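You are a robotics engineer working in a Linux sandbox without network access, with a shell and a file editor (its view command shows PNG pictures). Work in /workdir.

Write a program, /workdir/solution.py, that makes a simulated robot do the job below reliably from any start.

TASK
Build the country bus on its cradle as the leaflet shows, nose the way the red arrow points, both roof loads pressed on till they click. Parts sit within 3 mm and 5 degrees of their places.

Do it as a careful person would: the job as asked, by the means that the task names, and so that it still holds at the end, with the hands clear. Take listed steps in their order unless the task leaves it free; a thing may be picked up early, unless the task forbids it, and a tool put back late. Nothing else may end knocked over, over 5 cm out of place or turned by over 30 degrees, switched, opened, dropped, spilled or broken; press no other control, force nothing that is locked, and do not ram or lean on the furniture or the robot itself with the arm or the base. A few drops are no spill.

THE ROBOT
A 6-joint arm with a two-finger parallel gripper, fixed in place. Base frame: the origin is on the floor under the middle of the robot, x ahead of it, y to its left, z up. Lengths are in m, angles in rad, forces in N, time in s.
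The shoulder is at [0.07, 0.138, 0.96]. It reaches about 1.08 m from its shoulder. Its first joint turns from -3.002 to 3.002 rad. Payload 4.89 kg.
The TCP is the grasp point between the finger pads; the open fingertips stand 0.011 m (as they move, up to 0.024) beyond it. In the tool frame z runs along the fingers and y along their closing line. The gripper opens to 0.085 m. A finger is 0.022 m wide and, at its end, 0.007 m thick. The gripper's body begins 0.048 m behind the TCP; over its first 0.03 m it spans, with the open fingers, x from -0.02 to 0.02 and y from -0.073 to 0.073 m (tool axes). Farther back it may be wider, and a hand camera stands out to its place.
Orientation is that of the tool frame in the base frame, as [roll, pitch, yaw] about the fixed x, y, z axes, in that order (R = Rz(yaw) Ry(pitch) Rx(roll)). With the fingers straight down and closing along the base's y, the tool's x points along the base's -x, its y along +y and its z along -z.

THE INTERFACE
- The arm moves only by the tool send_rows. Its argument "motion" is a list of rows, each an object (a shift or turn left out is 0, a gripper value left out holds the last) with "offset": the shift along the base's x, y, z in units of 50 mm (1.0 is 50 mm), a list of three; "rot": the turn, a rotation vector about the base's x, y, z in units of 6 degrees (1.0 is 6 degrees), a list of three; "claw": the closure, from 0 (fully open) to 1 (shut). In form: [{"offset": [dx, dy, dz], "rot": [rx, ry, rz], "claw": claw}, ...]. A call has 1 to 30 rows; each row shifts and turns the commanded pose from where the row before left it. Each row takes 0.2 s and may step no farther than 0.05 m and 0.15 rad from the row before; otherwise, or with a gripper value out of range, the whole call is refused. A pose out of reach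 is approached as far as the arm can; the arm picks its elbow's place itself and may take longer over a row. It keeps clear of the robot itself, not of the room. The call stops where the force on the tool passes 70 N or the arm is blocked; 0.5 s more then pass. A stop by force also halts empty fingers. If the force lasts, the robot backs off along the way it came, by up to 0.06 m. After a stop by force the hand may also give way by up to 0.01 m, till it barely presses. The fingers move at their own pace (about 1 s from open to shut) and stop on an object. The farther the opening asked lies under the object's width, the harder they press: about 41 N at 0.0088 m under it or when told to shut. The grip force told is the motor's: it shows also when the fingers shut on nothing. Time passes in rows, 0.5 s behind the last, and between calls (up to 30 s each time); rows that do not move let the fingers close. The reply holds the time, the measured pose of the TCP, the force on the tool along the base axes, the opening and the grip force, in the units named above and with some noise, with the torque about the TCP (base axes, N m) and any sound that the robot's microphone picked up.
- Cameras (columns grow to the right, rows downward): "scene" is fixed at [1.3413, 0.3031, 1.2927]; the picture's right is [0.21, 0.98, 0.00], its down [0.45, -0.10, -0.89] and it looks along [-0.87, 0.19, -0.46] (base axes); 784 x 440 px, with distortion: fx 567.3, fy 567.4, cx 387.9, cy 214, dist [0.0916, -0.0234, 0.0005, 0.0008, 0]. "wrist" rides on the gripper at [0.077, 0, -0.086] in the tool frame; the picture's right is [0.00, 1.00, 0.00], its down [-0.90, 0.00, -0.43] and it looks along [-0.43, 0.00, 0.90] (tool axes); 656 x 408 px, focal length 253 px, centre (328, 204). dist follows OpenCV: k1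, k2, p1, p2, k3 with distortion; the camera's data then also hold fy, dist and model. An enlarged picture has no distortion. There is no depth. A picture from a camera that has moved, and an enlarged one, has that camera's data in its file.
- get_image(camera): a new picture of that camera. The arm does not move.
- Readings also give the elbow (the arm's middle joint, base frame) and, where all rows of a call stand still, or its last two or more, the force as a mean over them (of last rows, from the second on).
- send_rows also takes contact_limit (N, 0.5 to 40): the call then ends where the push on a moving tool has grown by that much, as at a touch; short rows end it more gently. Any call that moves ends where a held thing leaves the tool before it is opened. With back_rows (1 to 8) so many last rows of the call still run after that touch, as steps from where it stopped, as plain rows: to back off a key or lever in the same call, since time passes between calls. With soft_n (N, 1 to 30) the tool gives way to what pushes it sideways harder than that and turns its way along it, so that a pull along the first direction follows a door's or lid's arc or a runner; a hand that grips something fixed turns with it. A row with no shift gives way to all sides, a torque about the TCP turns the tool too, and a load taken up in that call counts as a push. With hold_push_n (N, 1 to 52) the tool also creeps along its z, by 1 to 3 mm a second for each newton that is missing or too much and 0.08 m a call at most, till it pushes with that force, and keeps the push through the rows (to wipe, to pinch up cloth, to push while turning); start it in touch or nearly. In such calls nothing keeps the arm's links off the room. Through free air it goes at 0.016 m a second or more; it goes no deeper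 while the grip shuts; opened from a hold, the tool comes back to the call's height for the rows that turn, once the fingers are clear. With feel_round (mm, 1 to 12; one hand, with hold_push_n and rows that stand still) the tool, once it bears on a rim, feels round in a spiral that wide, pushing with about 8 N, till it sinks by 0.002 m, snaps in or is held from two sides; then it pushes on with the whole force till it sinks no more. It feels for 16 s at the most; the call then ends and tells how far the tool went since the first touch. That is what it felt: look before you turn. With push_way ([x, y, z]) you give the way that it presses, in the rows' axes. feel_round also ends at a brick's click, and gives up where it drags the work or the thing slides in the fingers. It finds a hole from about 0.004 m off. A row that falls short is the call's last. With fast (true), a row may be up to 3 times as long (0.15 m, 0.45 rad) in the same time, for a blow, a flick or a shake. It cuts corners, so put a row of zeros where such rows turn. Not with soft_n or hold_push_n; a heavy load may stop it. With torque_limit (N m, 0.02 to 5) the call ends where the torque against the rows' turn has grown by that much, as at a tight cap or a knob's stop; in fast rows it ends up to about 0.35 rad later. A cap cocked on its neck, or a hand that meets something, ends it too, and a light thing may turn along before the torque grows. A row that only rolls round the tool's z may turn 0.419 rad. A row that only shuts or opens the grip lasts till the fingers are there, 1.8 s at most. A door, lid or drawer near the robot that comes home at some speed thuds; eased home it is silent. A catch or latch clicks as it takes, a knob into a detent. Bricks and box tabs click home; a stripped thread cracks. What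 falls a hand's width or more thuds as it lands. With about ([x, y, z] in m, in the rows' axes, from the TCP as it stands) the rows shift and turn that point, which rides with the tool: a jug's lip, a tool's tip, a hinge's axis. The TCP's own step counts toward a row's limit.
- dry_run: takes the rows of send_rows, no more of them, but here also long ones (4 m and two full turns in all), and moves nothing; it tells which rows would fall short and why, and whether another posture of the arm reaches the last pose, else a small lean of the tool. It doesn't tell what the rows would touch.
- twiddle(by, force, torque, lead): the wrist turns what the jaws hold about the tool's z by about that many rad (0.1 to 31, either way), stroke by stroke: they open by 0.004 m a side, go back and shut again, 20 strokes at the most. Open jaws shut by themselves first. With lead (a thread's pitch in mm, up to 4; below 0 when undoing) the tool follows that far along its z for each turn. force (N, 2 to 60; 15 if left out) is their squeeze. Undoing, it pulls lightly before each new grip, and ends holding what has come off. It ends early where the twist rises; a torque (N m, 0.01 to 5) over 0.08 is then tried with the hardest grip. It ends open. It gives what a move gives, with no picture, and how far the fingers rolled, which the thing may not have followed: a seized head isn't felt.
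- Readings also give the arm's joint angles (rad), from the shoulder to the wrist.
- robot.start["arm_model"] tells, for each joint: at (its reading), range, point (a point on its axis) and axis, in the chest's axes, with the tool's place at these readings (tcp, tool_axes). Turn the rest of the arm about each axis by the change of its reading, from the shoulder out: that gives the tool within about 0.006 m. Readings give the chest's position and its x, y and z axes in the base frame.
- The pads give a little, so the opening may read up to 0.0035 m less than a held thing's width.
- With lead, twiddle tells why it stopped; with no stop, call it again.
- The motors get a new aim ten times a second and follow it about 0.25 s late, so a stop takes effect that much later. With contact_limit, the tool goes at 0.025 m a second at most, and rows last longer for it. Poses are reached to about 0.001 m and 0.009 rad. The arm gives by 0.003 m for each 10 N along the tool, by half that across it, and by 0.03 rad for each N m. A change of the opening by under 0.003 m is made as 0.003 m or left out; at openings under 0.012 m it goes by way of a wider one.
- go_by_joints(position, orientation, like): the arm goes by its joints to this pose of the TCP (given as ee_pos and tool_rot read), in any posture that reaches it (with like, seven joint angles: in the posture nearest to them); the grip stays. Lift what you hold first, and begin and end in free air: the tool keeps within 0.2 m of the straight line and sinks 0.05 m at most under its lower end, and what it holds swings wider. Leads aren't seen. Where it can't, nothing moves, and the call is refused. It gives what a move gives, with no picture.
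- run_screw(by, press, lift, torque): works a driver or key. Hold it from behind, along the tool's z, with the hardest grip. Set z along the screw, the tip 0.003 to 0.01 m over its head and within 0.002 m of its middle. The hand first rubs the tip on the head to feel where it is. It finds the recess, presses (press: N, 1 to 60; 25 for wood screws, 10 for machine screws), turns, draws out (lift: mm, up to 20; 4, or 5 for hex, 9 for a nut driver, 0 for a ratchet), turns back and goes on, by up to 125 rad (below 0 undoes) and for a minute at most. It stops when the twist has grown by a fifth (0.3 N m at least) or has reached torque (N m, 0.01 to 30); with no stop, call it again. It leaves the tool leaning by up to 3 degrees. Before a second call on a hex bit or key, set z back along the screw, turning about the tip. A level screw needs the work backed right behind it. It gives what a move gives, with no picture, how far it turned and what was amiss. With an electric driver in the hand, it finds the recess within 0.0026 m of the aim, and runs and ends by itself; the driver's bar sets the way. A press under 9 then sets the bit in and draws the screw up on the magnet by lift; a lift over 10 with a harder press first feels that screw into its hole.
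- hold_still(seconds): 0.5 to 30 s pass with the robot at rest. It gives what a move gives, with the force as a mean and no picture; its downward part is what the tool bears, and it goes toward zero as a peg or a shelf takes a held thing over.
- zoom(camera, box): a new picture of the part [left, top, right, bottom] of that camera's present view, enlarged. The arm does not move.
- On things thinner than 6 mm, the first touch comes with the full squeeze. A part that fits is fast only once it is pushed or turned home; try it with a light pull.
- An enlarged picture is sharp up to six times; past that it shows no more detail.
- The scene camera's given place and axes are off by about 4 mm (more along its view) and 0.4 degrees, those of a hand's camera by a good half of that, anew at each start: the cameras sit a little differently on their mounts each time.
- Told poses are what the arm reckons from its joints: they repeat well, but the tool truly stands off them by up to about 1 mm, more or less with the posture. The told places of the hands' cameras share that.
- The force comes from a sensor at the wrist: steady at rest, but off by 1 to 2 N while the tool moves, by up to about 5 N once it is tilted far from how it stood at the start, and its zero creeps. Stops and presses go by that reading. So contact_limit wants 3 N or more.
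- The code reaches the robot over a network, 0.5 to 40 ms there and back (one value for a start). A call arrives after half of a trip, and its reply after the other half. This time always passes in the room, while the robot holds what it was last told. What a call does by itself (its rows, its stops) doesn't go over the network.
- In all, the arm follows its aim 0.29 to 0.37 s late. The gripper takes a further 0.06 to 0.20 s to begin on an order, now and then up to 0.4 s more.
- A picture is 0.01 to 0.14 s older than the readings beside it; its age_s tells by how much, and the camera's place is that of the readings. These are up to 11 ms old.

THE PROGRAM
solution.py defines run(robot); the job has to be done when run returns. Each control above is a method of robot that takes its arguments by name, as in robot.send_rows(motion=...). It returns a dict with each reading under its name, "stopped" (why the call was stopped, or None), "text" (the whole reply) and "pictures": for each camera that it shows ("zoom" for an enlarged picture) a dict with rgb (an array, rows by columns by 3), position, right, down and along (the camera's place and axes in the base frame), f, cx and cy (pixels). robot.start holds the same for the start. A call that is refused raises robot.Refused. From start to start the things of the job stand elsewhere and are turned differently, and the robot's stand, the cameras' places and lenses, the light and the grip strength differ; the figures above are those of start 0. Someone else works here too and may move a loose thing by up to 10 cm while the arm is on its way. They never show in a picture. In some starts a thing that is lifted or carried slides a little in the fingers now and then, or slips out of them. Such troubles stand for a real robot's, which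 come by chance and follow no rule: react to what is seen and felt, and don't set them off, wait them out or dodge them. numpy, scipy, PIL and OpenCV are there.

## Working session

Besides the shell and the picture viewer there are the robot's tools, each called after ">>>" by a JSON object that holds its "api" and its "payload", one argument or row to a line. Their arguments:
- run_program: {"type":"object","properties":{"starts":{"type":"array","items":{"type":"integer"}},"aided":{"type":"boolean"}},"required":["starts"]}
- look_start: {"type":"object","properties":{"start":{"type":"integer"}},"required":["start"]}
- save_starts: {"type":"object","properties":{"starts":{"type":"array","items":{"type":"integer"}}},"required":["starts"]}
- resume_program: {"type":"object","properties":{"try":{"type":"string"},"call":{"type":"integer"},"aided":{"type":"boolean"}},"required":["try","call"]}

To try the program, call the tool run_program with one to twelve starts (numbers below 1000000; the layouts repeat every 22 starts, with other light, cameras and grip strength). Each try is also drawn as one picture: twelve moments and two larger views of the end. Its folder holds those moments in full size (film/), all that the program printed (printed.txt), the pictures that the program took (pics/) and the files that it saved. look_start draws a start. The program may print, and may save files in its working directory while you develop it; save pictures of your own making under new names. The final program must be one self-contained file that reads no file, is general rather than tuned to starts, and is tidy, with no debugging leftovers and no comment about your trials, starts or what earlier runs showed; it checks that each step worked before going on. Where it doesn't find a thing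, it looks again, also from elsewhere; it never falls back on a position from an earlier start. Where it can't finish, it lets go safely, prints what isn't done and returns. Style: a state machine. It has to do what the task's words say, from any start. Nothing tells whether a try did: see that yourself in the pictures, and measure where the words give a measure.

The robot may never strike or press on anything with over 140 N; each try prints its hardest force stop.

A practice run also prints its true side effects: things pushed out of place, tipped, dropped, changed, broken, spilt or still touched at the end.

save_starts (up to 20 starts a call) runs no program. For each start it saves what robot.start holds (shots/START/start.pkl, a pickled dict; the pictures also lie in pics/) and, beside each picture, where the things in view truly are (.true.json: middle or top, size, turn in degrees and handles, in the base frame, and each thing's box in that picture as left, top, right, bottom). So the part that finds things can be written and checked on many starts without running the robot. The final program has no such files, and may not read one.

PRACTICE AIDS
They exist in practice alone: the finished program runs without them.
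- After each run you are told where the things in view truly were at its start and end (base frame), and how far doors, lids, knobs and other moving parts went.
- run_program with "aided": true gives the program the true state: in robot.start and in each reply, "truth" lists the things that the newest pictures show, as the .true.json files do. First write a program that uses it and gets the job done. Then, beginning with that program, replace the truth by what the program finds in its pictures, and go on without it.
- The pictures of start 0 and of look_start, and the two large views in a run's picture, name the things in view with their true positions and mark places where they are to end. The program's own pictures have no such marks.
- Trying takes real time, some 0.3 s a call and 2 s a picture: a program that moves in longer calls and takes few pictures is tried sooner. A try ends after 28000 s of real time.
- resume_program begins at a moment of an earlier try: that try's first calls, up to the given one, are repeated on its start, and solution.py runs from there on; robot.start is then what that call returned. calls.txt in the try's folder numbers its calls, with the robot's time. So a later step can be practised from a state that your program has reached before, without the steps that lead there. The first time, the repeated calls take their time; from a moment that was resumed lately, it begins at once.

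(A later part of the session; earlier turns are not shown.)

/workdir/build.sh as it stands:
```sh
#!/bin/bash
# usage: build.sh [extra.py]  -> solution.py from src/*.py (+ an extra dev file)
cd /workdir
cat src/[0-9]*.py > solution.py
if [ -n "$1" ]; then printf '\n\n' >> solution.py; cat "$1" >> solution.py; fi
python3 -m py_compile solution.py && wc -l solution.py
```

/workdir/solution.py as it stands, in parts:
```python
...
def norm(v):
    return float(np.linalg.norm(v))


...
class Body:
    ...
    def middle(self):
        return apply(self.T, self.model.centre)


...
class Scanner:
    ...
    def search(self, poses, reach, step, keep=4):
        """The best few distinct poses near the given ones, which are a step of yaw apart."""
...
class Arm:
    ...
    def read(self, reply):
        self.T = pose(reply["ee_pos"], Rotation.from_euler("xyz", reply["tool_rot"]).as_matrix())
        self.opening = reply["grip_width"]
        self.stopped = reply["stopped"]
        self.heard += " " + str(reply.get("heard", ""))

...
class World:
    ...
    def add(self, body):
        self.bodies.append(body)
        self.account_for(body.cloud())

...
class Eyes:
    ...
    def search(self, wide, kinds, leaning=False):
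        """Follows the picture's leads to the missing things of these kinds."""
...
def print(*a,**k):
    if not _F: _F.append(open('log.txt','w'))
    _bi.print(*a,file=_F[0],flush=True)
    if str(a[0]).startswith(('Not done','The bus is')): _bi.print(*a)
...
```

>>> {"api": "run_program", "payload": {
  "starts": [168,161,162,163,164,165,166,167,169,170,171,172]
}}

```text
start 168: the program ran to its end; ended at 715 s after 469 calls; force stops 0; side effects: none; picture: runs/030_start168/film.png
truly, at the start (base frame, m): bus chassis middle [0.298, 0.505, 0.759], turned -164.0 degrees; wheel set middle [0.177, 0.791, 0.76], turned -66.0 degrees; wheel set middle [-0.102, 0.51, 0.76], turned 79.0 degrees; bus bumper middle [0.039, 0.544, 0.747], turned -87.0 degrees; bus bonnet middle [0.135, 0.503, 0.754], turned 176.0 degrees; bus body middle [0.677, 0.786, 0.755], turned 54.0 degrees; bus bench middle [0.462, 0.537, 0.761], turned -34.0 degrees; bus bench middle [0.385, 0.786, 0.761], turned -178.0 degrees; bus bench middle [0.534, 0.784, 0.761], turned 86.0 degrees; windscreen panel middle [0.473, 0.665, 0.78], turned 0.0 degrees; tail board middle [0.448, 0.79, 0.774], turned 123.0 degrees; spare wheel middle [0.656, 0.503, 0.755], turned -144.0 degrees; bus roof middle [0.021, 0.699, 0.753], turned 130.0 degrees; toy milk churn middle [0.561, 0.839, 0.753], turned 121.0 degrees; toy coffee sack middle [0.325, 0.789, 0.757], turned 51.0 degrees; baluster middle [-0.132, 0.71, 0.765], turned 0.0 degrees
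truly, at the end (base frame, m): bus chassis middle [0.28, 0.675, 0.785], turned 0.0 degrees; wheel set middle [0.212, 0.675, 0.776], turned 0.0 degrees; wheel set middle [0.365, 0.676, 0.776], turned -180.0 degrees; bus bumper middle [0.391, 0.675, 0.784], turned 0.0 degrees; bus bonnet middle [0.367, 0.675, 0.811], turned 0.0 degrees; bus body middle [0.249, 0.675, 0.812], turned 0.0 degrees; bus bench middle [0.249, 0.676, 0.827], turned 0.0 degrees; bus bench middle [0.207, 0.675, 0.827], turned 0.0 degrees; bus bench middle [0.292, 0.675, 0.827], turned 0.0 degrees; windscreen panel middle [0.329, 0.675, 0.84], turned 0.0 degrees; tail board middle [0.162, 0.676, 0.84], turned 0.0 degrees; spare wheel middle [0.158, 0.676, 0.833], turned 0.0 degrees; bus roof middle [0.249, 0.676, 0.881], turned 0.0 degrees; toy milk churn middle [0.279, 0.676, 0.898], turned -68.0 degrees; toy coffee sack middle [0.209, 0.676, 0.897], turned -158.0 degrees; leaflet middle [0.28, 0.939, 0.873], turned 0.0 degrees
The bus is built.

start 161: the program ran to its end; ended at 731 s after 540 calls; force stops 0; side effects: none; picture: runs/030_start161/film.png
truly, at the start (base frame, m): bus chassis middle [0.332, 0.422, 0.759], turned 1.0 degrees; wheel set middle [0.018, 0.415, 0.76], turned -31.0 degrees; wheel set middle [0.189, 0.532, 0.76], turned 37.0 degrees; bus bumper middle [0.032, 0.755, 0.747], turned 14.0 degrees; bus bonnet middle [0.292, 0.297, 0.754], turned 168.0 degrees; bus body middle [0.802, 0.467, 0.755], turned 93.0 degrees; bus bench middle [0.452, 0.686, 0.761], turned -130.0 degrees; bus bench middle [0.671, 0.836, 0.761], turned 93.0 degrees; bus bench middle [0.53, 0.381, 0.761], turned 37.0 degrees; windscreen panel middle [0.573,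 0.565, 0.78], turned 0.0 degrees; tail board middle [0.678, 0.457, 0.774], turned 121.0 degrees; spare wheel middle [0.612, 0.486, 0.755], turned 157.0 degrees; bus roof middle [0.156, 0.653, 0.753], turned 14.0 degrees; toy milk churn middle [0.556, 0.627, 0.753], turned 91.0 degrees; toy coffee sack middle [0.593, 0.364, 0.757], turned -136.0 degrees; baluster middle [-0.032, 0.61, 0.765], turned 0.0 degrees
truly, at the end (base frame, m): bus chassis middle [0.38, 0.575, 0.785], turned 0.0 degrees; wheel set middle [0.465, 0.575, 0.776], turned -180.0 degrees; wheel set middle [0.312, 0.575, 0.776], turned 0.0 degrees; bus bumper middle [0.491, 0.574, 0.784], turned 0.0 degrees; bus bonnet middle [0.467, 0.574, 0.811], turned 0.0 degrees; bus body middle [0.349, 0.575, 0.812], turned 0.0 degrees; bus bench middle [0.307, 0.574, 0.827], turned 0.0 degrees; bus bench middle [0.391, 0.575, 0.827], turned 0.0 degrees; bus bench middle [0.349, 0.575, 0.827], turned 0.0 degrees; windscreen panel middle [0.428, 0.575, 0.84], turned 0.0 degrees; tail board middle [0.262, 0.575, 0.84], turned 0.0 degrees; spare wheel middle [0.257, 0.575, 0.833], turned 0.0 degrees; bus roof middle [0.349, 0.575, 0.881], turned 0.0 degrees; toy milk churn middle [0.379, 0.574, 0.898], turned -106.0 degrees; toy coffee sack middle [0.309, 0.575, 0.897], turned 113.0 degrees; leaflet middle [0.363, 0.869, 0.873], turned 5.0 degrees
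The bus is built.

start 162: the program ran to its end; ended at 791 s after 546 calls; force stops 0; side effects: none; picture: runs/030_start162/film.png
truly, at the start (base frame, m): bus chassis middle [0.338, 0.63, 0.759], turned 5.0 degrees; wheel set middle [0.319, 0.489, 0.76], turned -32.0 degrees; wheel set middle [-0.034, 0.687, 0.76], turned -70.0 degrees; bus bumper middle [0.071, 0.607, 0.747], turned -100.0 degrees; bus bonnet middle [0.121, 0.511, 0.754], turned 87.0 degrees; bus body middle [0.721, 0.595, 0.755], turned 78.0 degrees; bus bench middle [0.55, 0.828, 0.761], turned -180.0 degrees; bus bench middle [0.512, 0.595, 0.761], turned -177.0 degrees; bus bench middle [0.586, 0.613, 0.761], turned 66.0 degrees; windscreen panel middle [0.473, 0.715, 0.78], turned 0.0 degrees; tail board middle [0.619, 0.489, 0.774], turned -21.0 degrees; spare wheel middle [0.37, 0.85, 0.755], turned -11.0 degrees; bus roof middle [0.019, 0.831, 0.753], turned 173.0 degrees; toy milk churn middle [0.244, 0.855, 0.753], turned -24.0 degrees; toy coffee sack middle [0.614, 0.844, 0.757], turned 148.0 degrees
truly, at the end (base frame, m): bus chassis middle [0.28, 0.725, 0.785], turned 0.0 degrees; wheel set middle [0.364, 0.725, 0.776], turned 180.0 degrees; wheel set middle [0.212, 0.725, 0.776], turned -180.0 degrees; bus bumper middle [0.391, 0.724, 0.784], turned 0.0 degrees; bus bonnet middle [0.367, 0.725, 0.811], turned 0.0 degrees; bus body middle [0.249, 0.725, 0.812], turned 0.0 degrees; bus bench middle [0.249, 0.725, 0.827], turned 1.0 degrees; bus bench middle [0.207, 0.725, 0.827], turned 1.0 degrees; bus bench middle [0.291, 0.726, 0.827], turned 0.0 degrees; windscreen panel middle [0.329, 0.725, 0.84], turned 0.0 degrees; tail board middle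 [0.162, 0.725, 0.84], turned 0.0 degrees; spare wheel middle [0.158, 0.725, 0.833], turned 180.0 degrees; bus roof middle [0.25, 0.725, 0.881], turned 0.0 degrees; toy milk churn middle [0.28, 0.725, 0.898], turned -88.0 degrees; toy coffee sack middle [0.21, 0.725, 0.897], turned 165.0 degrees; leaflet middle [0.227, 0.997, 0.873], turned -3.0 degrees
The bus is built.

start 163: the program ran to its end; ended at 670 s after 439 calls; force stops 0; side effects: none; picture: runs/030_start163/film.png
truly, at the start (base frame, m): bus chassis middle [0.441, 0.446, 0.759], turned -179.0 degrees; wheel set middle [0.101, 0.485, 0.76], turned -88.0 degrees; wheel set middle [0.168, 0.564, 0.76], turned -91.0 degrees; bus bumper middle [0.283, 0.388, 0.747], turned -101.0 degrees; bus bonnet middle [0.049, 0.383, 0.754], turned 126.0 degrees; bus body middle [0.723, 0.75, 0.755], turned -84.0 degrees; bus bench middle [0.532, 0.251, 0.761], turned -118.0 degrees; bus bench middle [0.465, 0.324, 0.761], turned 173.0 degrees; bus bench middle [0.504, 0.705, 0.761], turned -119.0 degrees; windscreen panel middle [0.573, 0.565, 0.78], turned 0.0 degrees; tail board middle [0.633, 0.72, 0.774], turned -76.0 degrees; spare wheel middle [0.778, 0.503, 0.755], turned -147.0 degrees; bus roof middle [0.052, 0.666, 0.753], turned -72.0 degrees; toy milk churn middle [0.435, 0.725, 0.753], turned 63.0 degrees; toy coffee sack middle [0.679, 0.505, 0.757], turned -66.0 degrees
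truly, at the end (base frame, m): bus chassis middle [0.38, 0.575, 0.785], turned 0.0 degrees; wheel set middle [0.464, 0.574, 0.776], turned -180.0 degrees; wheel set middle [0.311, 0.574, 0.776], turned -180.0 degrees; bus bumper middle [0.491, 0.575, 0.784], turned 0.0 degrees; bus bonnet middle [0.467, 0.575, 0.811], turned 0.0 degrees; bus body middle [0.349, 0.575, 0.812], turned -180.0 degrees; bus bench middle [0.391, 0.575, 0.827], turned 0.0 degrees; bus bench middle [0.349, 0.575, 0.827], turned 0.0 degrees; bus bench middle [0.307, 0.575, 0.827], turned 1.0 degrees; windscreen panel middle [0.428, 0.574, 0.84], turned 0.0 degrees; tail board middle [0.261, 0.574, 0.84], turned 0.0 degrees; spare wheel middle [0.258, 0.574, 0.833], turned 180.0 degrees; bus roof middle [0.349, 0.574, 0.881], turned 0.0 degrees; toy milk churn middle [0.379, 0.574, 0.898], turned -105.0 degrees; toy coffee sack middle [0.309, 0.574, 0.897], turned -74.0 degrees; leaflet middle [0.411, 0.882, 0.873], turned -1.0 degrees
The bus is built.

start 164: the program ran to its end; ended at 760 s after 482 calls; force stops 0; side effects: none; picture: runs/030_start164/film.png
truly, at the start (base frame, m): bus chassis middle [0.466, 0.373, 0.759], turned -92.0 degrees; wheel set middle [0.093, 0.531, 0.76], turned 149.0 degrees; wheel set middle [0.372, 0.356, 0.76], turned 125.0 degrees; bus bumper middle [0.196, 0.369, 0.747], turned -170.0 degrees; bus bonnet middle [0.275, 0.507, 0.754], turned 88.0 degrees; bus body middle [0.864, 0.516, 0.755], turned -89.0 degrees; bus bench middle [0.547, 0.699, 0.761], turned 155.0 degrees; bus bench middle [0.767, 0.321, 0.761], turned -64.0 degrees; bus bench middle [0.951, 0.499, 0.761], turned -169.0 degrees; windscreen panel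 middle [0.673, 0.565, 0.78], turned 0.0 degrees; tail board middle [0.526, 0.364, 0.774], turned -156.0 degrees; spare wheel middle [0.824, 0.64, 0.755], turned 11.0 degrees; bus roof middle [0.192, 0.64, 0.753], turned 87.0 degrees; toy milk churn middle [0.631, 0.446, 0.753], turned -20.0 degrees; toy coffee sack middle [0.718, 0.379, 0.757], turned 2.0 degrees; baluster middle [0.068, 0.61, 0.765], turned 0.0 degrees
truly, at the end (base frame, m): bus chassis middle [0.48, 0.575, 0.785], turned 0.0 degrees; wheel set middle [0.565, 0.575, 0.776], turned 0.0 degrees; wheel set middle [0.411, 0.575, 0.776], turned 0.0 degrees; bus bumper middle [0.591, 0.575, 0.784], turned 0.0 degrees; bus bonnet middle [0.567, 0.574, 0.811], turned 0.0 degrees; bus body middle [0.449, 0.575, 0.812], turned 0.0 degrees; bus bench middle [0.407, 0.575, 0.827], turned 0.0 degrees; bus bench middle [0.449, 0.575, 0.827], turned 0.0 degrees; bus bench middle [0.491, 0.575, 0.827], turned 0.0 degrees; windscreen panel middle [0.528, 0.575, 0.84], turned 0.0 degrees; tail board middle [0.362, 0.575, 0.84], turned 0.0 degrees; spare wheel middle [0.358, 0.575, 0.833], turned 0.0 degrees; bus roof middle [0.449, 0.575, 0.881], turned 0.0 degrees; toy milk churn middle [0.479, 0.575, 0.898], turned -90.0 degrees; toy coffee sack middle [0.409, 0.575, 0.897], turned -31.0 degrees; leaflet middle [0.511, 0.855, 0.873], turned 1.0 degrees
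The bus is built.

start 165: the program ran to its end; ended at 710 s after 495 calls; force stops 0; side effects: none; picture: runs/030_start165/film.png
truly, at the start (base frame, m): bus chassis middle [0.464, 0.153, 0.759], turned 39.0 degrees; wheel set middle [0.402, 0.187, 0.76], turned 142.0 degrees; wheel set middle [0.636, 0.064, 0.76], turned 36.0 degrees; bus bumper middle [0.351, 0.414, 0.747], turned 124.0 degrees; bus bonnet middle [0.696, 0.37, 0.754], turned 157.0 degrees; bus body middle [0.947, -0.135, 0.755], turned 38.0 degrees; bus bench middle [0.71, -0.149, 0.761], turned -42.0 degrees; bus bench middle [0.579, -0.018, 0.761], turned 99.0 degrees; bus bench middle [0.958, -0.271, 0.761], turned 141.0 degrees; windscreen panel middle [0.84, 0.03, 0.78], turned -45.0 degrees; tail board middle [0.854, 0.222, 0.774], turned -8.0 degrees; spare wheel middle [0.93, 0.118, 0.755], turned -18.0 degrees; bus roof middle [0.541, 0.473, 0.753], turned -128.0 degrees; toy milk churn middle [0.649, -0.037, 0.753], turned 177.0 degrees; toy coffee sack middle [0.774, 0.254, 0.757], turned 111.0 degrees
truly, at the end (base frame, m): bus chassis middle [0.71, 0.173, 0.785], turned -45.0 degrees; wheel set middle [0.77, 0.114, 0.776], turned -45.0 degrees; wheel set middle [0.662, 0.222, 0.776], turned -45.0 degrees; bus bumper middle [0.789, 0.095, 0.784], turned -45.0 degrees; bus bonnet middle [0.772, 0.112, 0.811], turned -45.0 degrees; bus body middle [0.688, 0.195, 0.812], turned -45.0 degrees; bus bench middle [0.688, 0.194, 0.827], turned -45.0 degrees; bus bench middle [0.659, 0.225, 0.827], turned -45.0 degrees; bus bench middle [0.718, 0.165, 0.827], turned -45.0 degrees; windscreen panel middle [0.745, 0.139, 0.84], turned 135.0 degrees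; tail board middle [0.627, 0.257, 0.84], turned -45.0 degrees; spare wheel middle [0.625, 0.259, 0.833], turned -45.0 degrees; bus roof middle [0.689, 0.196, 0.881], turned -45.0 degrees; toy milk churn middle [0.71, 0.174, 0.898], turned -135.0 degrees; toy coffee sack middle [0.661, 0.224, 0.897], turned 122.0 degrees; leaflet middle [0.924, 0.365, 0.873], turned -44.0 degrees
The bus is built.

start 166: the program ran to its end; ended at 763 s after 485 calls; force stops 0; side effects: none; picture: runs/030_start166/film.png
truly, at the start (base frame, m): bus chassis middle [0.695, -0.332, 0.759], turned 94.0 degrees; wheel set middle [0.425, -0.379, 0.76], turned -107.0 degrees; wheel set middle [0.383, -0.294, 0.76], turned -48.0 degrees; bus bumper middle [0.654, 0.037, 0.747], turned -106.0 degrees; bus bonnet middle [0.382, -0.029, 0.754], turned -67.0 degrees; bus body middle [0.575, -0.753, 0.755], turned -162.0 degrees; bus bench middle [0.4, -0.497, 0.761], turned 11.0 degrees; bus bench middle [0.338, -0.575, 0.761], turned 61.0 degrees; bus bench middle [0.428, -0.586, 0.761], turned -79.0 degrees; windscreen panel middle [0.565, -0.523, 0.78], turned -90.0 degrees; tail board middle [0.648, -0.534, 0.774], turned -45.0 degrees; spare wheel middle [0.827, -0.628, 0.755], turned 10.0 degrees; bus roof middle [0.668, -0.099, 0.753], turned 128.0 degrees; toy milk churn middle [0.41, -0.664, 0.753], turned 19.0 degrees; toy coffee sack middle [0.712, -0.534, 0.757], turned 1.0 degrees; lacquer tin middle [0.51, -0.865, 0.771], turned -90.0 degrees
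truly, at the end (base frame, m): bus chassis middle [0.575, -0.329, 0.785], turned -90.0 degrees; wheel set middle [0.575, -0.414, 0.776], turned 90.0 degrees; wheel set middle [0.575, -0.262, 0.776], turned 90.0 degrees; bus bumper middle [0.575, -0.441, 0.784], turned -90.0 degrees; bus bonnet middle [0.575, -0.417, 0.811], turned -90.0 degrees; bus body middle [0.575, -0.299, 0.812], turned 90.0 degrees; bus bench middle [0.575, -0.256, 0.827], turned -90.0 degrees; bus bench middle [0.575, -0.34, 0.827], turned -90.0 degrees; bus bench middle [0.575, -0.299, 0.827], turned -90.0 degrees; windscreen panel middle [0.575, -0.378, 0.84], turned 90.0 degrees; tail board middle [0.575, -0.211, 0.84], turned -90.0 degrees; spare wheel middle [0.575, -0.207, 0.833], turned -90.0 degrees; bus roof middle [0.575, -0.299, 0.881], turned -90.0 degrees; toy milk churn middle [0.575, -0.329, 0.898], turned 179.0 degrees; toy coffee sack middle [0.576, -0.259, 0.897], turned -113.0 degrees; leaflet middle [0.876, -0.345, 0.873], turned -88.0 degrees
The bus is built.

start 167: the program ran to its end; ended at 795 s after 597 calls; force stops 0; side effects: none; picture: runs/030_start167/film.png
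truly, at the start (base frame, m): bus chassis middle [0.327, 0.573, 0.759], turned -3.0 degrees; wheel set middle [0.058, 0.475, 0.76], turned -178.0 degrees; wheel set middle [0.077, 0.585, 0.76], turned -58.0 degrees; bus bumper middle [0.25, 0.471, 0.747], turned -157.0 degrees; bus bonnet middle [0.094, 0.78, 0.754], turned 15.0 degrees; bus body middle [0.763, 0.679, 0.755], turned -80.0 degrees; bus bench middle [0.504, 0.481, 0.761], turned -135.0 degrees; bus bench middle [0.386, 0.505, 0.761], turned 76.0 degrees; bus bench middle [0.432, 0.769, 0.761], turned -76.0 degrees; windscreen panel middle [0.523, 0.665, 0.78], turned 0.0 degrees; tail board middle [0.608, 0.78, 0.774], turned -51.0 degrees; spare wheel middle [0.621, 0.841, 0.755], turned -31.0 degrees; bus roof middle [-0.006, 0.741, 0.753], turned 88.0 degrees; toy milk churn middle [0.502, 0.789, 0.753], turned 51.0 degrees; toy coffee sack middle [0.499, 0.575, 0.757], turned -72.0 degrees; baluster middle [-0.082, 0.71, 0.765], turned 0.0 degrees
truly, at the end (base frame, m): bus chassis middle [0.329, 0.675, 0.785], turned 0.0 degrees; wheel set middle [0.415, 0.675, 0.776], turned 180.0 degrees; wheel set middle [0.262, 0.675, 0.776], turned 180.0 degrees; bus bumper middle [0.441, 0.675, 0.784], turned 0.0 degrees; bus bonnet middle [0.417, 0.675, 0.811], turned 0.0 degrees; bus body middle [0.299, 0.675, 0.812], turned 180.0 degrees; bus bench middle [0.341, 0.675, 0.827], turned 0.0 degrees; bus bench middle [0.298, 0.675, 0.827], turned 0.0 degrees; bus bench middle [0.256, 0.676, 0.827], turned 0.0 degrees; windscreen panel middle [0.378, 0.675, 0.84], turned -1.0 degrees; tail board middle [0.212, 0.676, 0.84], turned -1.0 degrees; spare wheel middle [0.208, 0.677, 0.833], turned 179.0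 degrees; bus roof middle [0.299, 0.676, 0.881], turned -1.0 degrees; toy milk churn middle [0.329, 0.675, 0.898], turned -112.0 degrees; toy coffee sack middle [0.259, 0.677, 0.897], turned -158.0 degrees; leaflet middle [0.29, 0.956, 0.873], turned 4.0 degrees
The bus is built.

start 169: the program ran to its end; ended at 879 s after 577 calls; force stops 0; side effects: none; picture: runs/030_start169/film.png
truly, at the start (base frame, m): bus chassis middle [0.229, 0.348, 0.759], turned -38.0 degrees; wheel set middle [0.098, 0.561, 0.76], turned -114.0 degrees; wheel set middle [0.115, 0.685, 0.76], turned 176.0 degrees; bus bumper middle [0.336, 0.687, 0.747], turned -68.0 degrees; bus bonnet middle [0.391, 0.378, 0.754], turned -129.0 degrees; bus body middle [0.785, 0.55, 0.755], turned 90.0 degrees; bus bench middle [0.6, 0.459, 0.761], turned -175.0 degrees; bus bench middle [0.486, 0.3, 0.761], turned 85.0 degrees; bus bench middle [0.619, 0.778, 0.761], turned -106.0 degrees; windscreen panel middle [0.573, 0.565, 0.78], turned 0.0 degrees; tail board middle [0.533, 0.665, 0.774], turned -166.0 degrees; spare wheel middle [0.424, 0.642, 0.755], turned -84.0 degrees; bus roof middle [0.185, 0.6, 0.753], turned 87.0 degrees; toy milk churn middle [0.447, 0.691, 0.753], turned -121.0 degrees; toy coffee sack middle [0.655, 0.406, 0.757], turned -70.0 degrees
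truly, at the end (base frame, m): bus chassis middle [0.379, 0.575, 0.785], turned 0.0 degrees; wheel set middle [0.311, 0.577, 0.776], turned -1.0 degrees; wheel set middle [0.464, 0.574, 0.776], turned 179.0 degrees; bus bumper middle [0.491, 0.573, 0.784], turned 0.0 degrees; bus bonnet middle [0.467, 0.574, 0.811], turned 0.0 degrees; bus body middle [0.349, 0.575, 0.812], turned 180.0 degrees; bus bench middle [0.307, 0.575, 0.827], turned 0.0 degrees; bus bench middle [0.349, 0.575, 0.827], turned -1.0 degrees; bus bench middle [0.391, 0.575, 0.827], turned 0.0 degrees; windscreen panel middle [0.428, 0.575, 0.84], turned 0.0 degrees; tail board middle [0.262, 0.575, 0.84], turned 0.0 degrees; spare wheel middle [0.258, 0.575, 0.833], turned 0.0 degrees; bus roof middle [0.349, 0.575, 0.881], turned 0.0 degrees; toy milk churn middle [0.379, 0.574, 0.898], turned -88.0 degrees; toy coffee sack middle [0.309, 0.575, 0.897], turned -77.0 degrees; leaflet middle [0.354, 0.862, 0.873], turned -4.0 degrees
The bus is built.

start 170: the program ran to its end; ended at 883 s after 588 calls; force stops 0; side effects: none; picture: runs/030_start170/film.png
truly, at the start (base frame, m): bus chassis middle [0.454, 0.473, 0.759], turned 170.0 degrees; wheel set middle [0.223, 0.673, 0.76], turned 133.0 degrees; wheel set middle [0.379, 0.335, 0.76], turned 43.0 degrees; bus bumper middle [0.409, 0.68, 0.747], turned 41.0 degrees; bus bonnet middle [0.264, 0.455, 0.754], turned 92.0 degrees; bus body middle [0.848, 0.455, 0.755], turned -83.0 degrees; bus bench middle [0.712, 0.459, 0.761], turned -150.0 degrees; bus bench middle [0.5, 0.38, 0.761], turned -116.0 degrees; bus bench middle [0.516, 0.693, 0.761], turned 24.0 degrees; windscreen panel middle [0.623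, 0.565, 0.78], turned 0.0 degrees; tail board middle [0.672, 0.305, 0.774], turned 6.0 degrees; spare wheel middle [0.582, 0.594, 0.756], turned 90.0 degrees; bus roof middle [0.105, 0.588, 0.753], turned -88.0 degrees; toy milk churn middle [0.67, 0.659, 0.753], turned -80.0 degrees; toy coffee sack middle [0.835, 0.682, 0.757], turned -142.0 degrees
truly, at the end (base frame, m): bus chassis middle [0.43, 0.575, 0.785], turned 0.0 degrees; wheel set middle [0.362, 0.575, 0.776], turned 0.0 degrees; wheel set middle [0.515, 0.574, 0.776], turned -180.0 degrees; bus bonnet middle [0.517, 0.575, 0.811], turned 0.0 degrees; bus body middle [0.399, 0.574, 0.812], turned 0.0 degrees; bus bench middle [0.441, 0.575, 0.827], turned 1.0 degrees; bus bench middle [0.399, 0.575, 0.827], turned 0.0 degrees; bus bench middle [0.357, 0.575, 0.827], turned 0.0 degrees; windscreen panel middle [0.478, 0.575, 0.84], turned 0.0 degrees; tail board middle [0.312, 0.575, 0.84], turned 0.0 degrees; spare wheel middle [0.308, 0.575, 0.833], turned 0.0 degrees; bus roof middle [0.399, 0.575, 0.881], turned 0.0 degrees; toy milk churn middle [0.429, 0.575, 0.898], turned -90.0 degrees; toy coffee sack middle [0.359, 0.575, 0.897], turned -97.0 degrees; leaflet middle [0.431, 0.865, 0.873], turned -4.0 degrees
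The bus is built.

start 171: the program ran to its end; ended at 769 s after 488 calls; force stops 0; side effects: none; picture: runs/030_start171/film.png
truly, at the start (base frame, m): bus chassis middle [0.386, 0.469, 0.759], turned 2.0 degrees; wheel set middle [0.345, 0.335, 0.76], turned 12.0 degrees; wheel set middle [0.066, 0.587, 0.76], turned -176.0 degrees; bus bumper middle [0.171, 0.588, 0.747], turned 135.0 degrees; bus bonnet middle [0.167, 0.393, 0.754], turned -146.0 degrees; bus body middle [0.804, 0.608, 0.755], turned -96.0 degrees; bus bench middle [0.64, 0.489, 0.761], turned 65.0 degrees; bus bench middle [0.847, 0.426, 0.761], turned 163.0 degrees; bus bench middle [0.427, 0.388, 0.761], turned 136.0 degrees; windscreen panel middle [0.573, 0.565, 0.78], turned 0.0 degrees; tail board middle [0.567, 0.373, 0.774], turned 114.0 degrees; spare wheel middle [0.683, 0.783, 0.755], turned -50.0 degrees; bus roof middle [0.117, 0.772, 0.753], turned 91.0 degrees; toy milk churn middle [0.64, 0.35, 0.753], turned 80.0 degrees; toy coffee sack middle [0.521, 0.691, 0.757], turned 54.0 degrees; baluster middle [-0.074, 0.61, 0.765], turned 0.0 degrees
truly, at the end (base frame, m): bus chassis middle [0.38, 0.574, 0.785], turned 0.0 degrees; wheel set middle [0.312, 0.575, 0.776], turned 180.0 degrees; wheel set middle [0.465, 0.575, 0.776], turned 180.0 degrees; bus bumper middle [0.491, 0.574, 0.784], turned 0.0 degrees; bus bonnet middle [0.468, 0.574, 0.811], turned 0.0 degrees; bus body middle [0.348, 0.575, 0.812], turned 180.0 degrees; bus bench middle [0.348, 0.575, 0.827], turned -1.0 degrees; bus bench middle [0.39, 0.575, 0.827], turned 0.0 degrees; bus bench middle [0.306, 0.575, 0.827], turned 0.0 degrees; windscreen panel middle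 [0.427, 0.574, 0.84], turned 0.0 degrees; tail board middle [0.261, 0.575, 0.84], turned 0.0 degrees; spare wheel middle [0.258, 0.575, 0.833], turned 0.0 degrees; bus roof middle [0.349, 0.575, 0.881], turned -1.0 degrees; toy milk churn middle [0.379, 0.575, 0.898], turned -90.0 degrees; toy coffee sack middle [0.309, 0.575, 0.897], turned -163.0 degrees; leaflet middle [0.411, 0.864, 0.873], turned -2.0 degrees
The bus is built.

start 172: the program ran to its end; ended at 691 s after 444 calls; force stops 0; side effects: none; picture: runs/030_start172/film.png
truly, at the start (base frame, m): bus chassis middle [0.215, 0.567, 0.759], turned -41.0 degrees; wheel set middle [0.064, 0.492, 0.76], turned -65.0 degrees; wheel set middle [0.185, 0.464, 0.76], turned 29.0 degrees; bus bumper middle [0.217, 0.726, 0.747], turned -32.0 degrees; bus bonnet middle [0.008, 0.814, 0.754], turned 94.0 degrees; bus body middle [0.575, 0.219, 0.755], turned 45.0 degrees; bus bench middle [0.701, 0.487, 0.761], turned -96.0 degrees; bus bench middle [0.444, 0.344, 0.761], turned 126.0 degrees; bus bench middle [0.328, 0.44, 0.761], turned -18.0 degrees; windscreen panel middle [0.486, 0.454, 0.78], turned -45.0 degrees; tail board middle [0.36, 0.211, 0.774], turned 113.0 degrees; spare wheel middle [0.439, 0.617, 0.755], turned 99.0 degrees; bus roof middle [0.19, 0.871, 0.753], turned 60.0 degrees; toy milk churn middle [0.446, 0.185, 0.753], turned -55.0 degrees; toy coffee sack middle [0.411, 0.408, 0.757], turned 98.0 degrees
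truly, at the end (base frame, m): bus chassis middle [0.357, 0.598, 0.785], turned -45.0 degrees; wheel set middle [0.418, 0.538, 0.776], turned 135.0 degrees; wheel set middle [0.308, 0.646, 0.776], turned -45.0 degrees; bus bumper middle [0.435, 0.519, 0.784], turned -45.0 degrees; bus bonnet middle [0.419, 0.536, 0.811], turned -45.0 degrees; bus body middle [0.335, 0.619, 0.812], turned -45.0 degrees; bus bench middle [0.365, 0.59, 0.827], turned -45.0 degrees; bus bench middle [0.335, 0.619, 0.827], turned -46.0 degrees; bus bench middle [0.306, 0.649, 0.827], turned -45.0 degrees; windscreen panel middle [0.391, 0.564, 0.84], turned 135.0 degrees; tail board middle [0.274, 0.681, 0.84], turned -45.0 degrees; spare wheel middle [0.271, 0.684, 0.833], turned 135.0 degrees; bus roof middle [0.335, 0.62, 0.881], turned -45.0 degrees; toy milk churn middle [0.357, 0.599, 0.898], turned -135.0 degrees; toy coffee sack middle [0.307, 0.648, 0.897], turned -157.0 degrees; leaflet middle [0.5, 0.872, 0.873], turned -43.0 degrees
The bus is built.
```

```bash
cd /workdir; for s in 168 161 162 163 164 165 166 167 169 170 171 172; do echo "== $s"; grep -E "survey |TROUBLE|forget|track_down|inspect .* False|left the|make_room|drag|divert|lower|inspect rack" runs/030_start$s/log.txt | sed -E 's/cradle:.* lacks/lacks/' | grep -vE "^(carry|pick|align|insert|drag|snug):" | cut -c1-150; done
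```

```text
== 168
[  37.1 #20] locate  -> survey cpu 15.0 
[ 114.9 #103] survey  -> find cpu 22.5 lacks []
== 161
[  34.2 #20] locate  -> survey cpu 14.2 
[ 140.1 #171] survey  -> find cpu 35.1 lacks []
[ 293.5 #266]    stop: row 6: the held thing left the tool None F [-0.1  0.1  0.2] w 0.0296 
[ 293.5 #266] carry TROUBLE the arm stopped: stopped in row 6: the held thing left the tool; the commanded pose is now the measured one
[ 293.5 #266]   forget bonnet [309.47 321.2  844.69]
[ 297.8 #270]   track_down bonnet False lacks False cpu 0.6
[ 727.4 #539]   inspect bench False q 0.67 [349.59 574.51 827.15] up [-0.  0.  1.] cpu 4.0
== 162
[  33.0 #19] locate  -> survey cpu 11.2 
[ 125.6 #141] survey  -> find cpu 29.8 lacks []
[ 316.9 #257]    stop: row 6: the held thing left the tool None F [-0.1  0.  -0.3] w 0.0481 
[ 316.9 #257] carry TROUBLE the arm stopped: stopped in row 6: the held thing left the tool; the commanded pose is now the measured one
[ 316.9 #257]   forget body [700.5  607.79 866.91]
[ 324.6 #264]   track_down body False lacks False cpu 1.3
== 163
[  32.3 #19] locate  -> survey cpu 13.0 
[ 107.5 #98] survey  -> find cpu 18.8 lacks []
== 164
[  36.4 #20] locate  -> survey cpu 17.2 
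[ 109.1 #99] survey  -> find cpu 17.7 lacks []
[ 547.2 #360] pick TROUBLE the roof is not where it was
== 165
[  37.8 #19] locate  -> survey cpu 16.0 
[ 118.5 #131] survey  -> find cpu 23.9 lacks []
[ 552.5 #397]    stop: row 5: the held thing left the tool None F [-0.7 -0.8  0.8] w 0.0483 
[ 552.5 #397] carry TROUBLE the arm stopped: stopped in row 5: the held thing left the tool; the commanded pose is now the measured one
[ 552.5 #397]   forget roof [542.15 472.74 903.39]
[ 556.3 #401]   track_down roof False lacks False cpu 1.0
== 166
[  34.8 #20] locate  -> survey cpu 14.1 
[ 117.4 #117] survey  -> find cpu 22.8 lacks []
[ 176.4 #146] pick TROUBLE the wheel set is not where it was
[ 180.8 #150]   inspect wheel set False q 0.77 [ 424.75 -378.13  759.81] up [1.   0.01 0.  ] cpu 0.3
[ 180.8 #150]   forget wheel set [ 424.75 -378.13  759.81]
[ 183.7 #153]   track_down wheel set False lacks False cpu 0.4
== 167
[  31.5 #19] locate  -> survey cpu 11.7 
[ 124.1 #175] survey  -> find cpu 31.9 lacks []
[ 595.4 #470]    stop: row 5: the held thing left the tool None F [ 0.7  0.1 -0.4] w 0.048 
[ 595.4 #470] carry TROUBLE the arm stopped: stopped in row 5: the held thing left the tool; the commanded pose is now the measured one
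[ 595.4 #470]   forget roof [ -5.96 741.29 881.05]
[ 599.3 #474]   track_down roof False lacks False cpu 0.7
[ 787.5 #593]   inspect bench False q 0.68 [298.8  674.85 826.65] up [-0.  0.  1.] cpu 3.9
== 169
[  35.1 #20] locate  -> survey cpu 13.7 
[ 111.7 #113]   track_down chassis True lacks False cpu 1.6
[ 131.1 #125] survey  -> find cpu 28.6 lacks []
[ 273.2 #217]    stop: row 6: the held thing left the tool None F [-0.5  0.7  0.1] w 0.0299 
[ 273.2 #217] carry TROUBLE the arm stopped: stopped in row 6: the held thing left the tool; the commanded pose is now the measured one
[ 273.2 #217]   forget bonnet [403.64 404.08 845.63]
[ 277.2 #221]   track_down bonnet False lacks False cpu 0.5
[ 296.1 #231]    stop: row 8: the held thing left the tool None F [3.4 2.2 0. ] w 0.0299 
[ 296.1 #231] carry TROUBLE the arm stopped: stopped in row 8: the held thing left the tool; the commanded pose is now the measured one
[ 296.1 #231]   forget bonnet [418.11 433.3  837.94]
[ 320.8 #245]   track_down bonnet False lacks False cpu 9.1
[ 507.8 #353]    stop: row 12: the held thing left the tool None F [ 0.   1.1 -0.4] w 0.0 ['heard: thud']
[ 507.8 #353] carry TROUBLE the arm stopped: stopped in row 12: the held thing left the tool; the commanded pose is now the measured one
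[ 507.8 #353]   forget bench [461.41 390.98 872.46]
[ 512.0 #357]   track_down bench False lacks False cpu 0.4
[ 573.6 #398] plan bench -> make_room cpu 5.4 
[ 573.6 #398] make_room bench -> drag cpu 0.0 
[ 594.1 #404] drag bench -> find cpu 0.2 
== 170
[  31.0 #19] locate  -> survey cpu 11.3 
[ 119.4 #138] survey  -> find cpu 25.6 lacks []
[ 128.0 #144] pick TROUBLE the chassis is not where it was
[ 340.4 #265]    stop: row 5: the held thing left the tool None F [ 0.8 -1.3 -0.3] w 0.0476 
[ 340.4 #265] carry TROUBLE the arm stopped: stopped in row 5: the held thing left the tool; the commanded pose is now the measured one
[ 340.4 #265]   forget body [838.58 460.   866.76]
[ 349.0 #273]   track_down body False lacks False cpu 2.0
[ 399.8 #303]    stop: row 8: the held thing left the tool None F [-0.4  0.2  0.2] w 0.0 ['heard: thud']
[ 399.8 #303] carry TROUBLE the arm stopped: stopped in row 8: the held thing left the tool; the commanded pose is now the measured one
[ 399.8 #303]   forget bench [440.15 642.76 873.07]
[ 414.5 #315]   track_down bench True lacks False cpu 5.6
== 171
[  38.1 #20] locate  -> survey cpu 14.9 
[ 120.0 #123] survey  -> find cpu 22.7 lacks []
[ 535.0 #361] plan spare wheel -> make_room cpu 3.5 
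[ 535.0 #361] make_room spare wheel -> drag cpu 0.0 
[ 558.9 #368] drag spare wheel -> find cpu 0.3 
== 172
[  39.0 #21] locate  -> survey cpu 17.2 
[ 114.3 #90] survey  -> find cpu 14.9 lacks []
```

```bash
cd /workdir && grep -E "bumper|snug" runs/030_start170/log.txt | tail -6 | cut -c1-160; ./build.sh && cp -r src tmp/src_031 && python3 - <<'E'
import ast,re,collections
s=open('solution.py').read(); t=ast.parse(s)
defs=set()
for n in ast.walk(t):
    if isinstance(n,(ast.FunctionDef,ast.ClassDef)): defs.add(n.name)
    if isinstance(n,ast.Name) and isinstance(n.ctx,ast.Store): defs.add(n.id)
    if isinstance(n,ast.Attribute) and isinstance(n.ctx,ast.Store): defs.add(n.attr)
    if isinstance(n,ast.alias): defs.add((n.asname or n.name))
loads=collections.Counter()
for n in ast.walk(t):
    if isinstance(n,ast.Name) and isinstance(n.ctx,ast.Load): loads[n.id]+=1
    if isinstance(n,ast.Attribute) and isinstance(n.ctx,ast.Load): loads[n.attr]+=1
print('unused',sorted(d for d in defs if not loads[d] and not d.startswith('__')))
for f in ast.walk(t):
    if isinstance(f,ast.FunctionDef):
        st={n.id for n in ast.walk(f) if isinstance(n,ast.Name) and isinstance(n.ctx,ast.Store)}|{a.arg for a in f.args.args}
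        ld={n.id for n in ast.walk(f) if isinstance(n,ast.Name) and isinstance(n.ctx,ast.Load)}
        u=st-ld-{'_','self','cls'}
        if u: print('local unused',f.name,u)
L=s.split('\n'); print('max len',max(map(len,L)), sum(len(l)>130 for l in L))
print([l for l in L if re.search(r'open\(|pickle|imread|imwrite|truth|\bos\b|time\.',l)])
print([l for l in L if '#' in l and '-----' not in l])
print([l.strip() for l in L if 'print(' in l])
print([l.strip() for l in L if re.search(r'(?i)\b(trial|earlier run|debug|todo|hack|start \d)',l)])
E
```

```text
[ 276.8 #232] verify bumper -> accept cpu 0.2 [ 0.32 -0.3  -0.29 -0.23  0.25 -0.33] q 0.71
The bumper is in place.
[ 433.2 #327]   review bumper [ 0.88  0.29  0.75  0.82  2.34 -0.2 ] q 0.43
[ 839.0 #564] find churn -> snug cpu 0.0 
[ 851.0 #569] snug churn -> review cpu 0.2 (False, array([-6.35, -0.24, -0.16]))
[ 864.0 #581]   review bumper [ 0.31  0.15 -0.43 -1.3   1.14 -0.08] q 0.47
2568 solution.py
unused ['_']
max len 135 2
['def way_into_the_open(obstacles, tool, cloud, length):', '        shift = way_into_the_open(obstacles, tool, body.cloud(), 40 * MM)']
["# The spans of hue (degrees), saturation and value that each paint shows beside the table's grey.", '# The corners of the area round the cradle that the survey sees well, and how tall a thing on the table may be.']
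['print(f"{state.__name__}: {trouble}")', 'print("The cradle is nowhere to be seen.")', 'print(f"The {step.kind.name} is nowhere to be seen.")', 'print(f"The {self.body.kind.name} is in place.")', 'print("Not done: " + ", ".join(undone) if undone else "The bus is built.")']
[]
```

View /workdir/runs/030_start170/film.png

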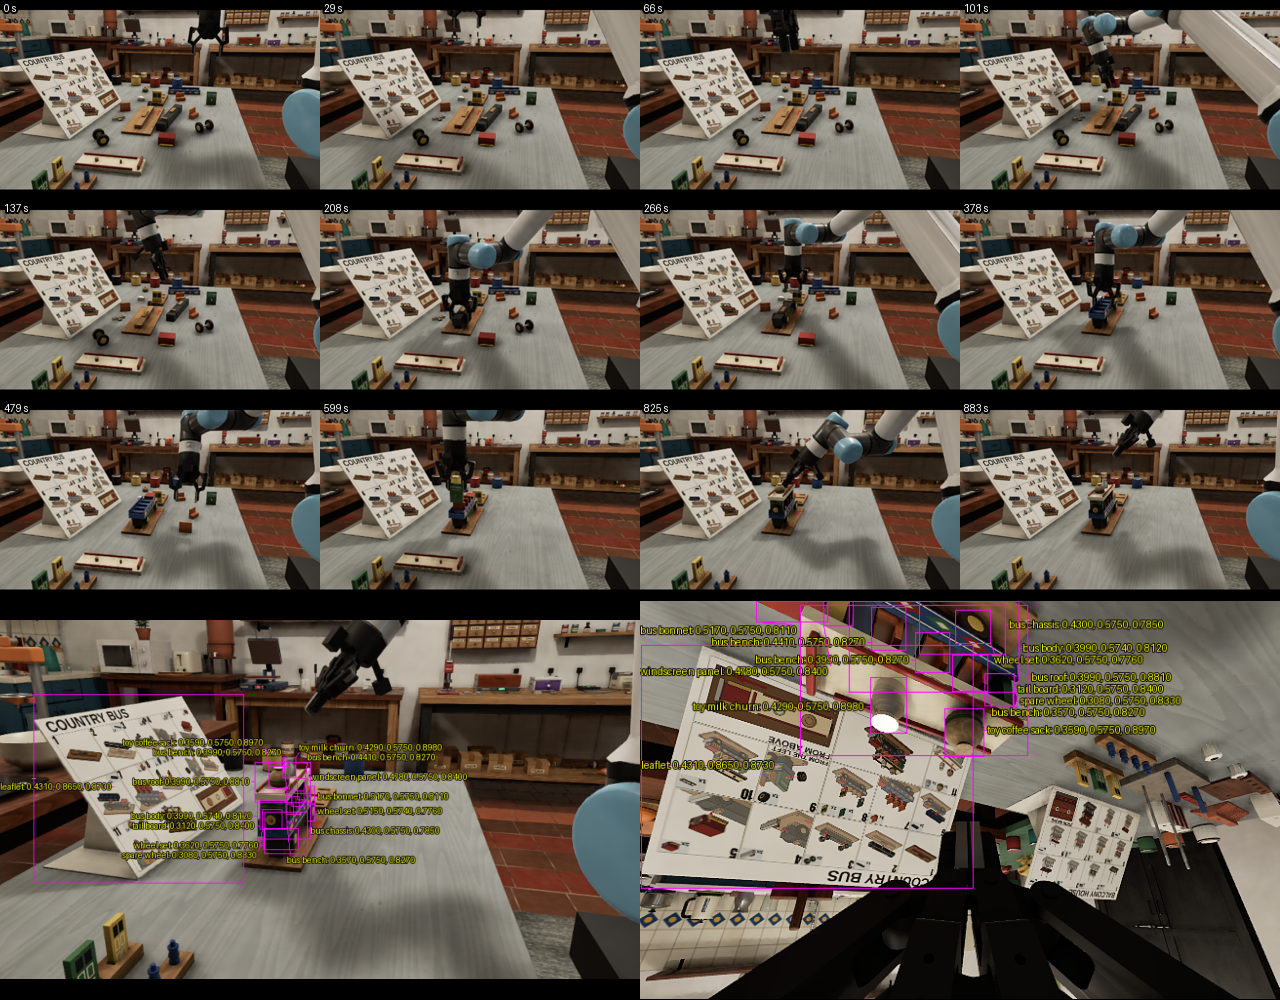

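```bash
cd /workdir && awk 'length>130{print FILENAME": "FNR": "$0}' src/*.py
```

```text
src/60_world.py: 108:                  - 0.5 * np.maximum(np.abs(away - EASY_REACH) - 0.1, 0) - 0.05 * np.linalg.norm(spots - body.middle()[:2], axis=1))
src/70_eyes.py: 275:                 swung = [tool @ pose(R=turn(side * Y * swing * DEG)) @ inverse(tool) @ gripped for swing in swings for side in (-1, 1)]
```

```bash
cd /workdir && python3 - <<'E'
p='src/60_world.py'; s=open(p).read()
s=s.replace("""- 0.1, 0) - 0.05 * np.linalg.norm(spots - body.middle()[:2], axis=1))""","""- 0.1, 0)
                 - 0.05 * np.linalg.norm(spots - body.middle()[:2], axis=1))"""); open(p,'w').write(s)
p='src/70_eyes.py'; s=open(p).read()
s=s.replace("""@ gripped for swing in swings for side in (-1, 1)]""","""@ gripped
                         for swing in swings for side in (-1, 1)]"""); open(p,'w').write(s)
E
./build.sh && rm -rf tmp/src_031 && cp -r src tmp/src_031 && awk 'length>130' solution.py | wc -l && md5sum solution.py && tail -5 solution.py
```

```text
2570 solution.py
0
a387a2981bbc379bbdef40cc45f993b3  solution.py
        print("Not done: " + ", ".join(undone) if undone else "The bus is built.")


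def run(robot):
    Job(robot).run()
```

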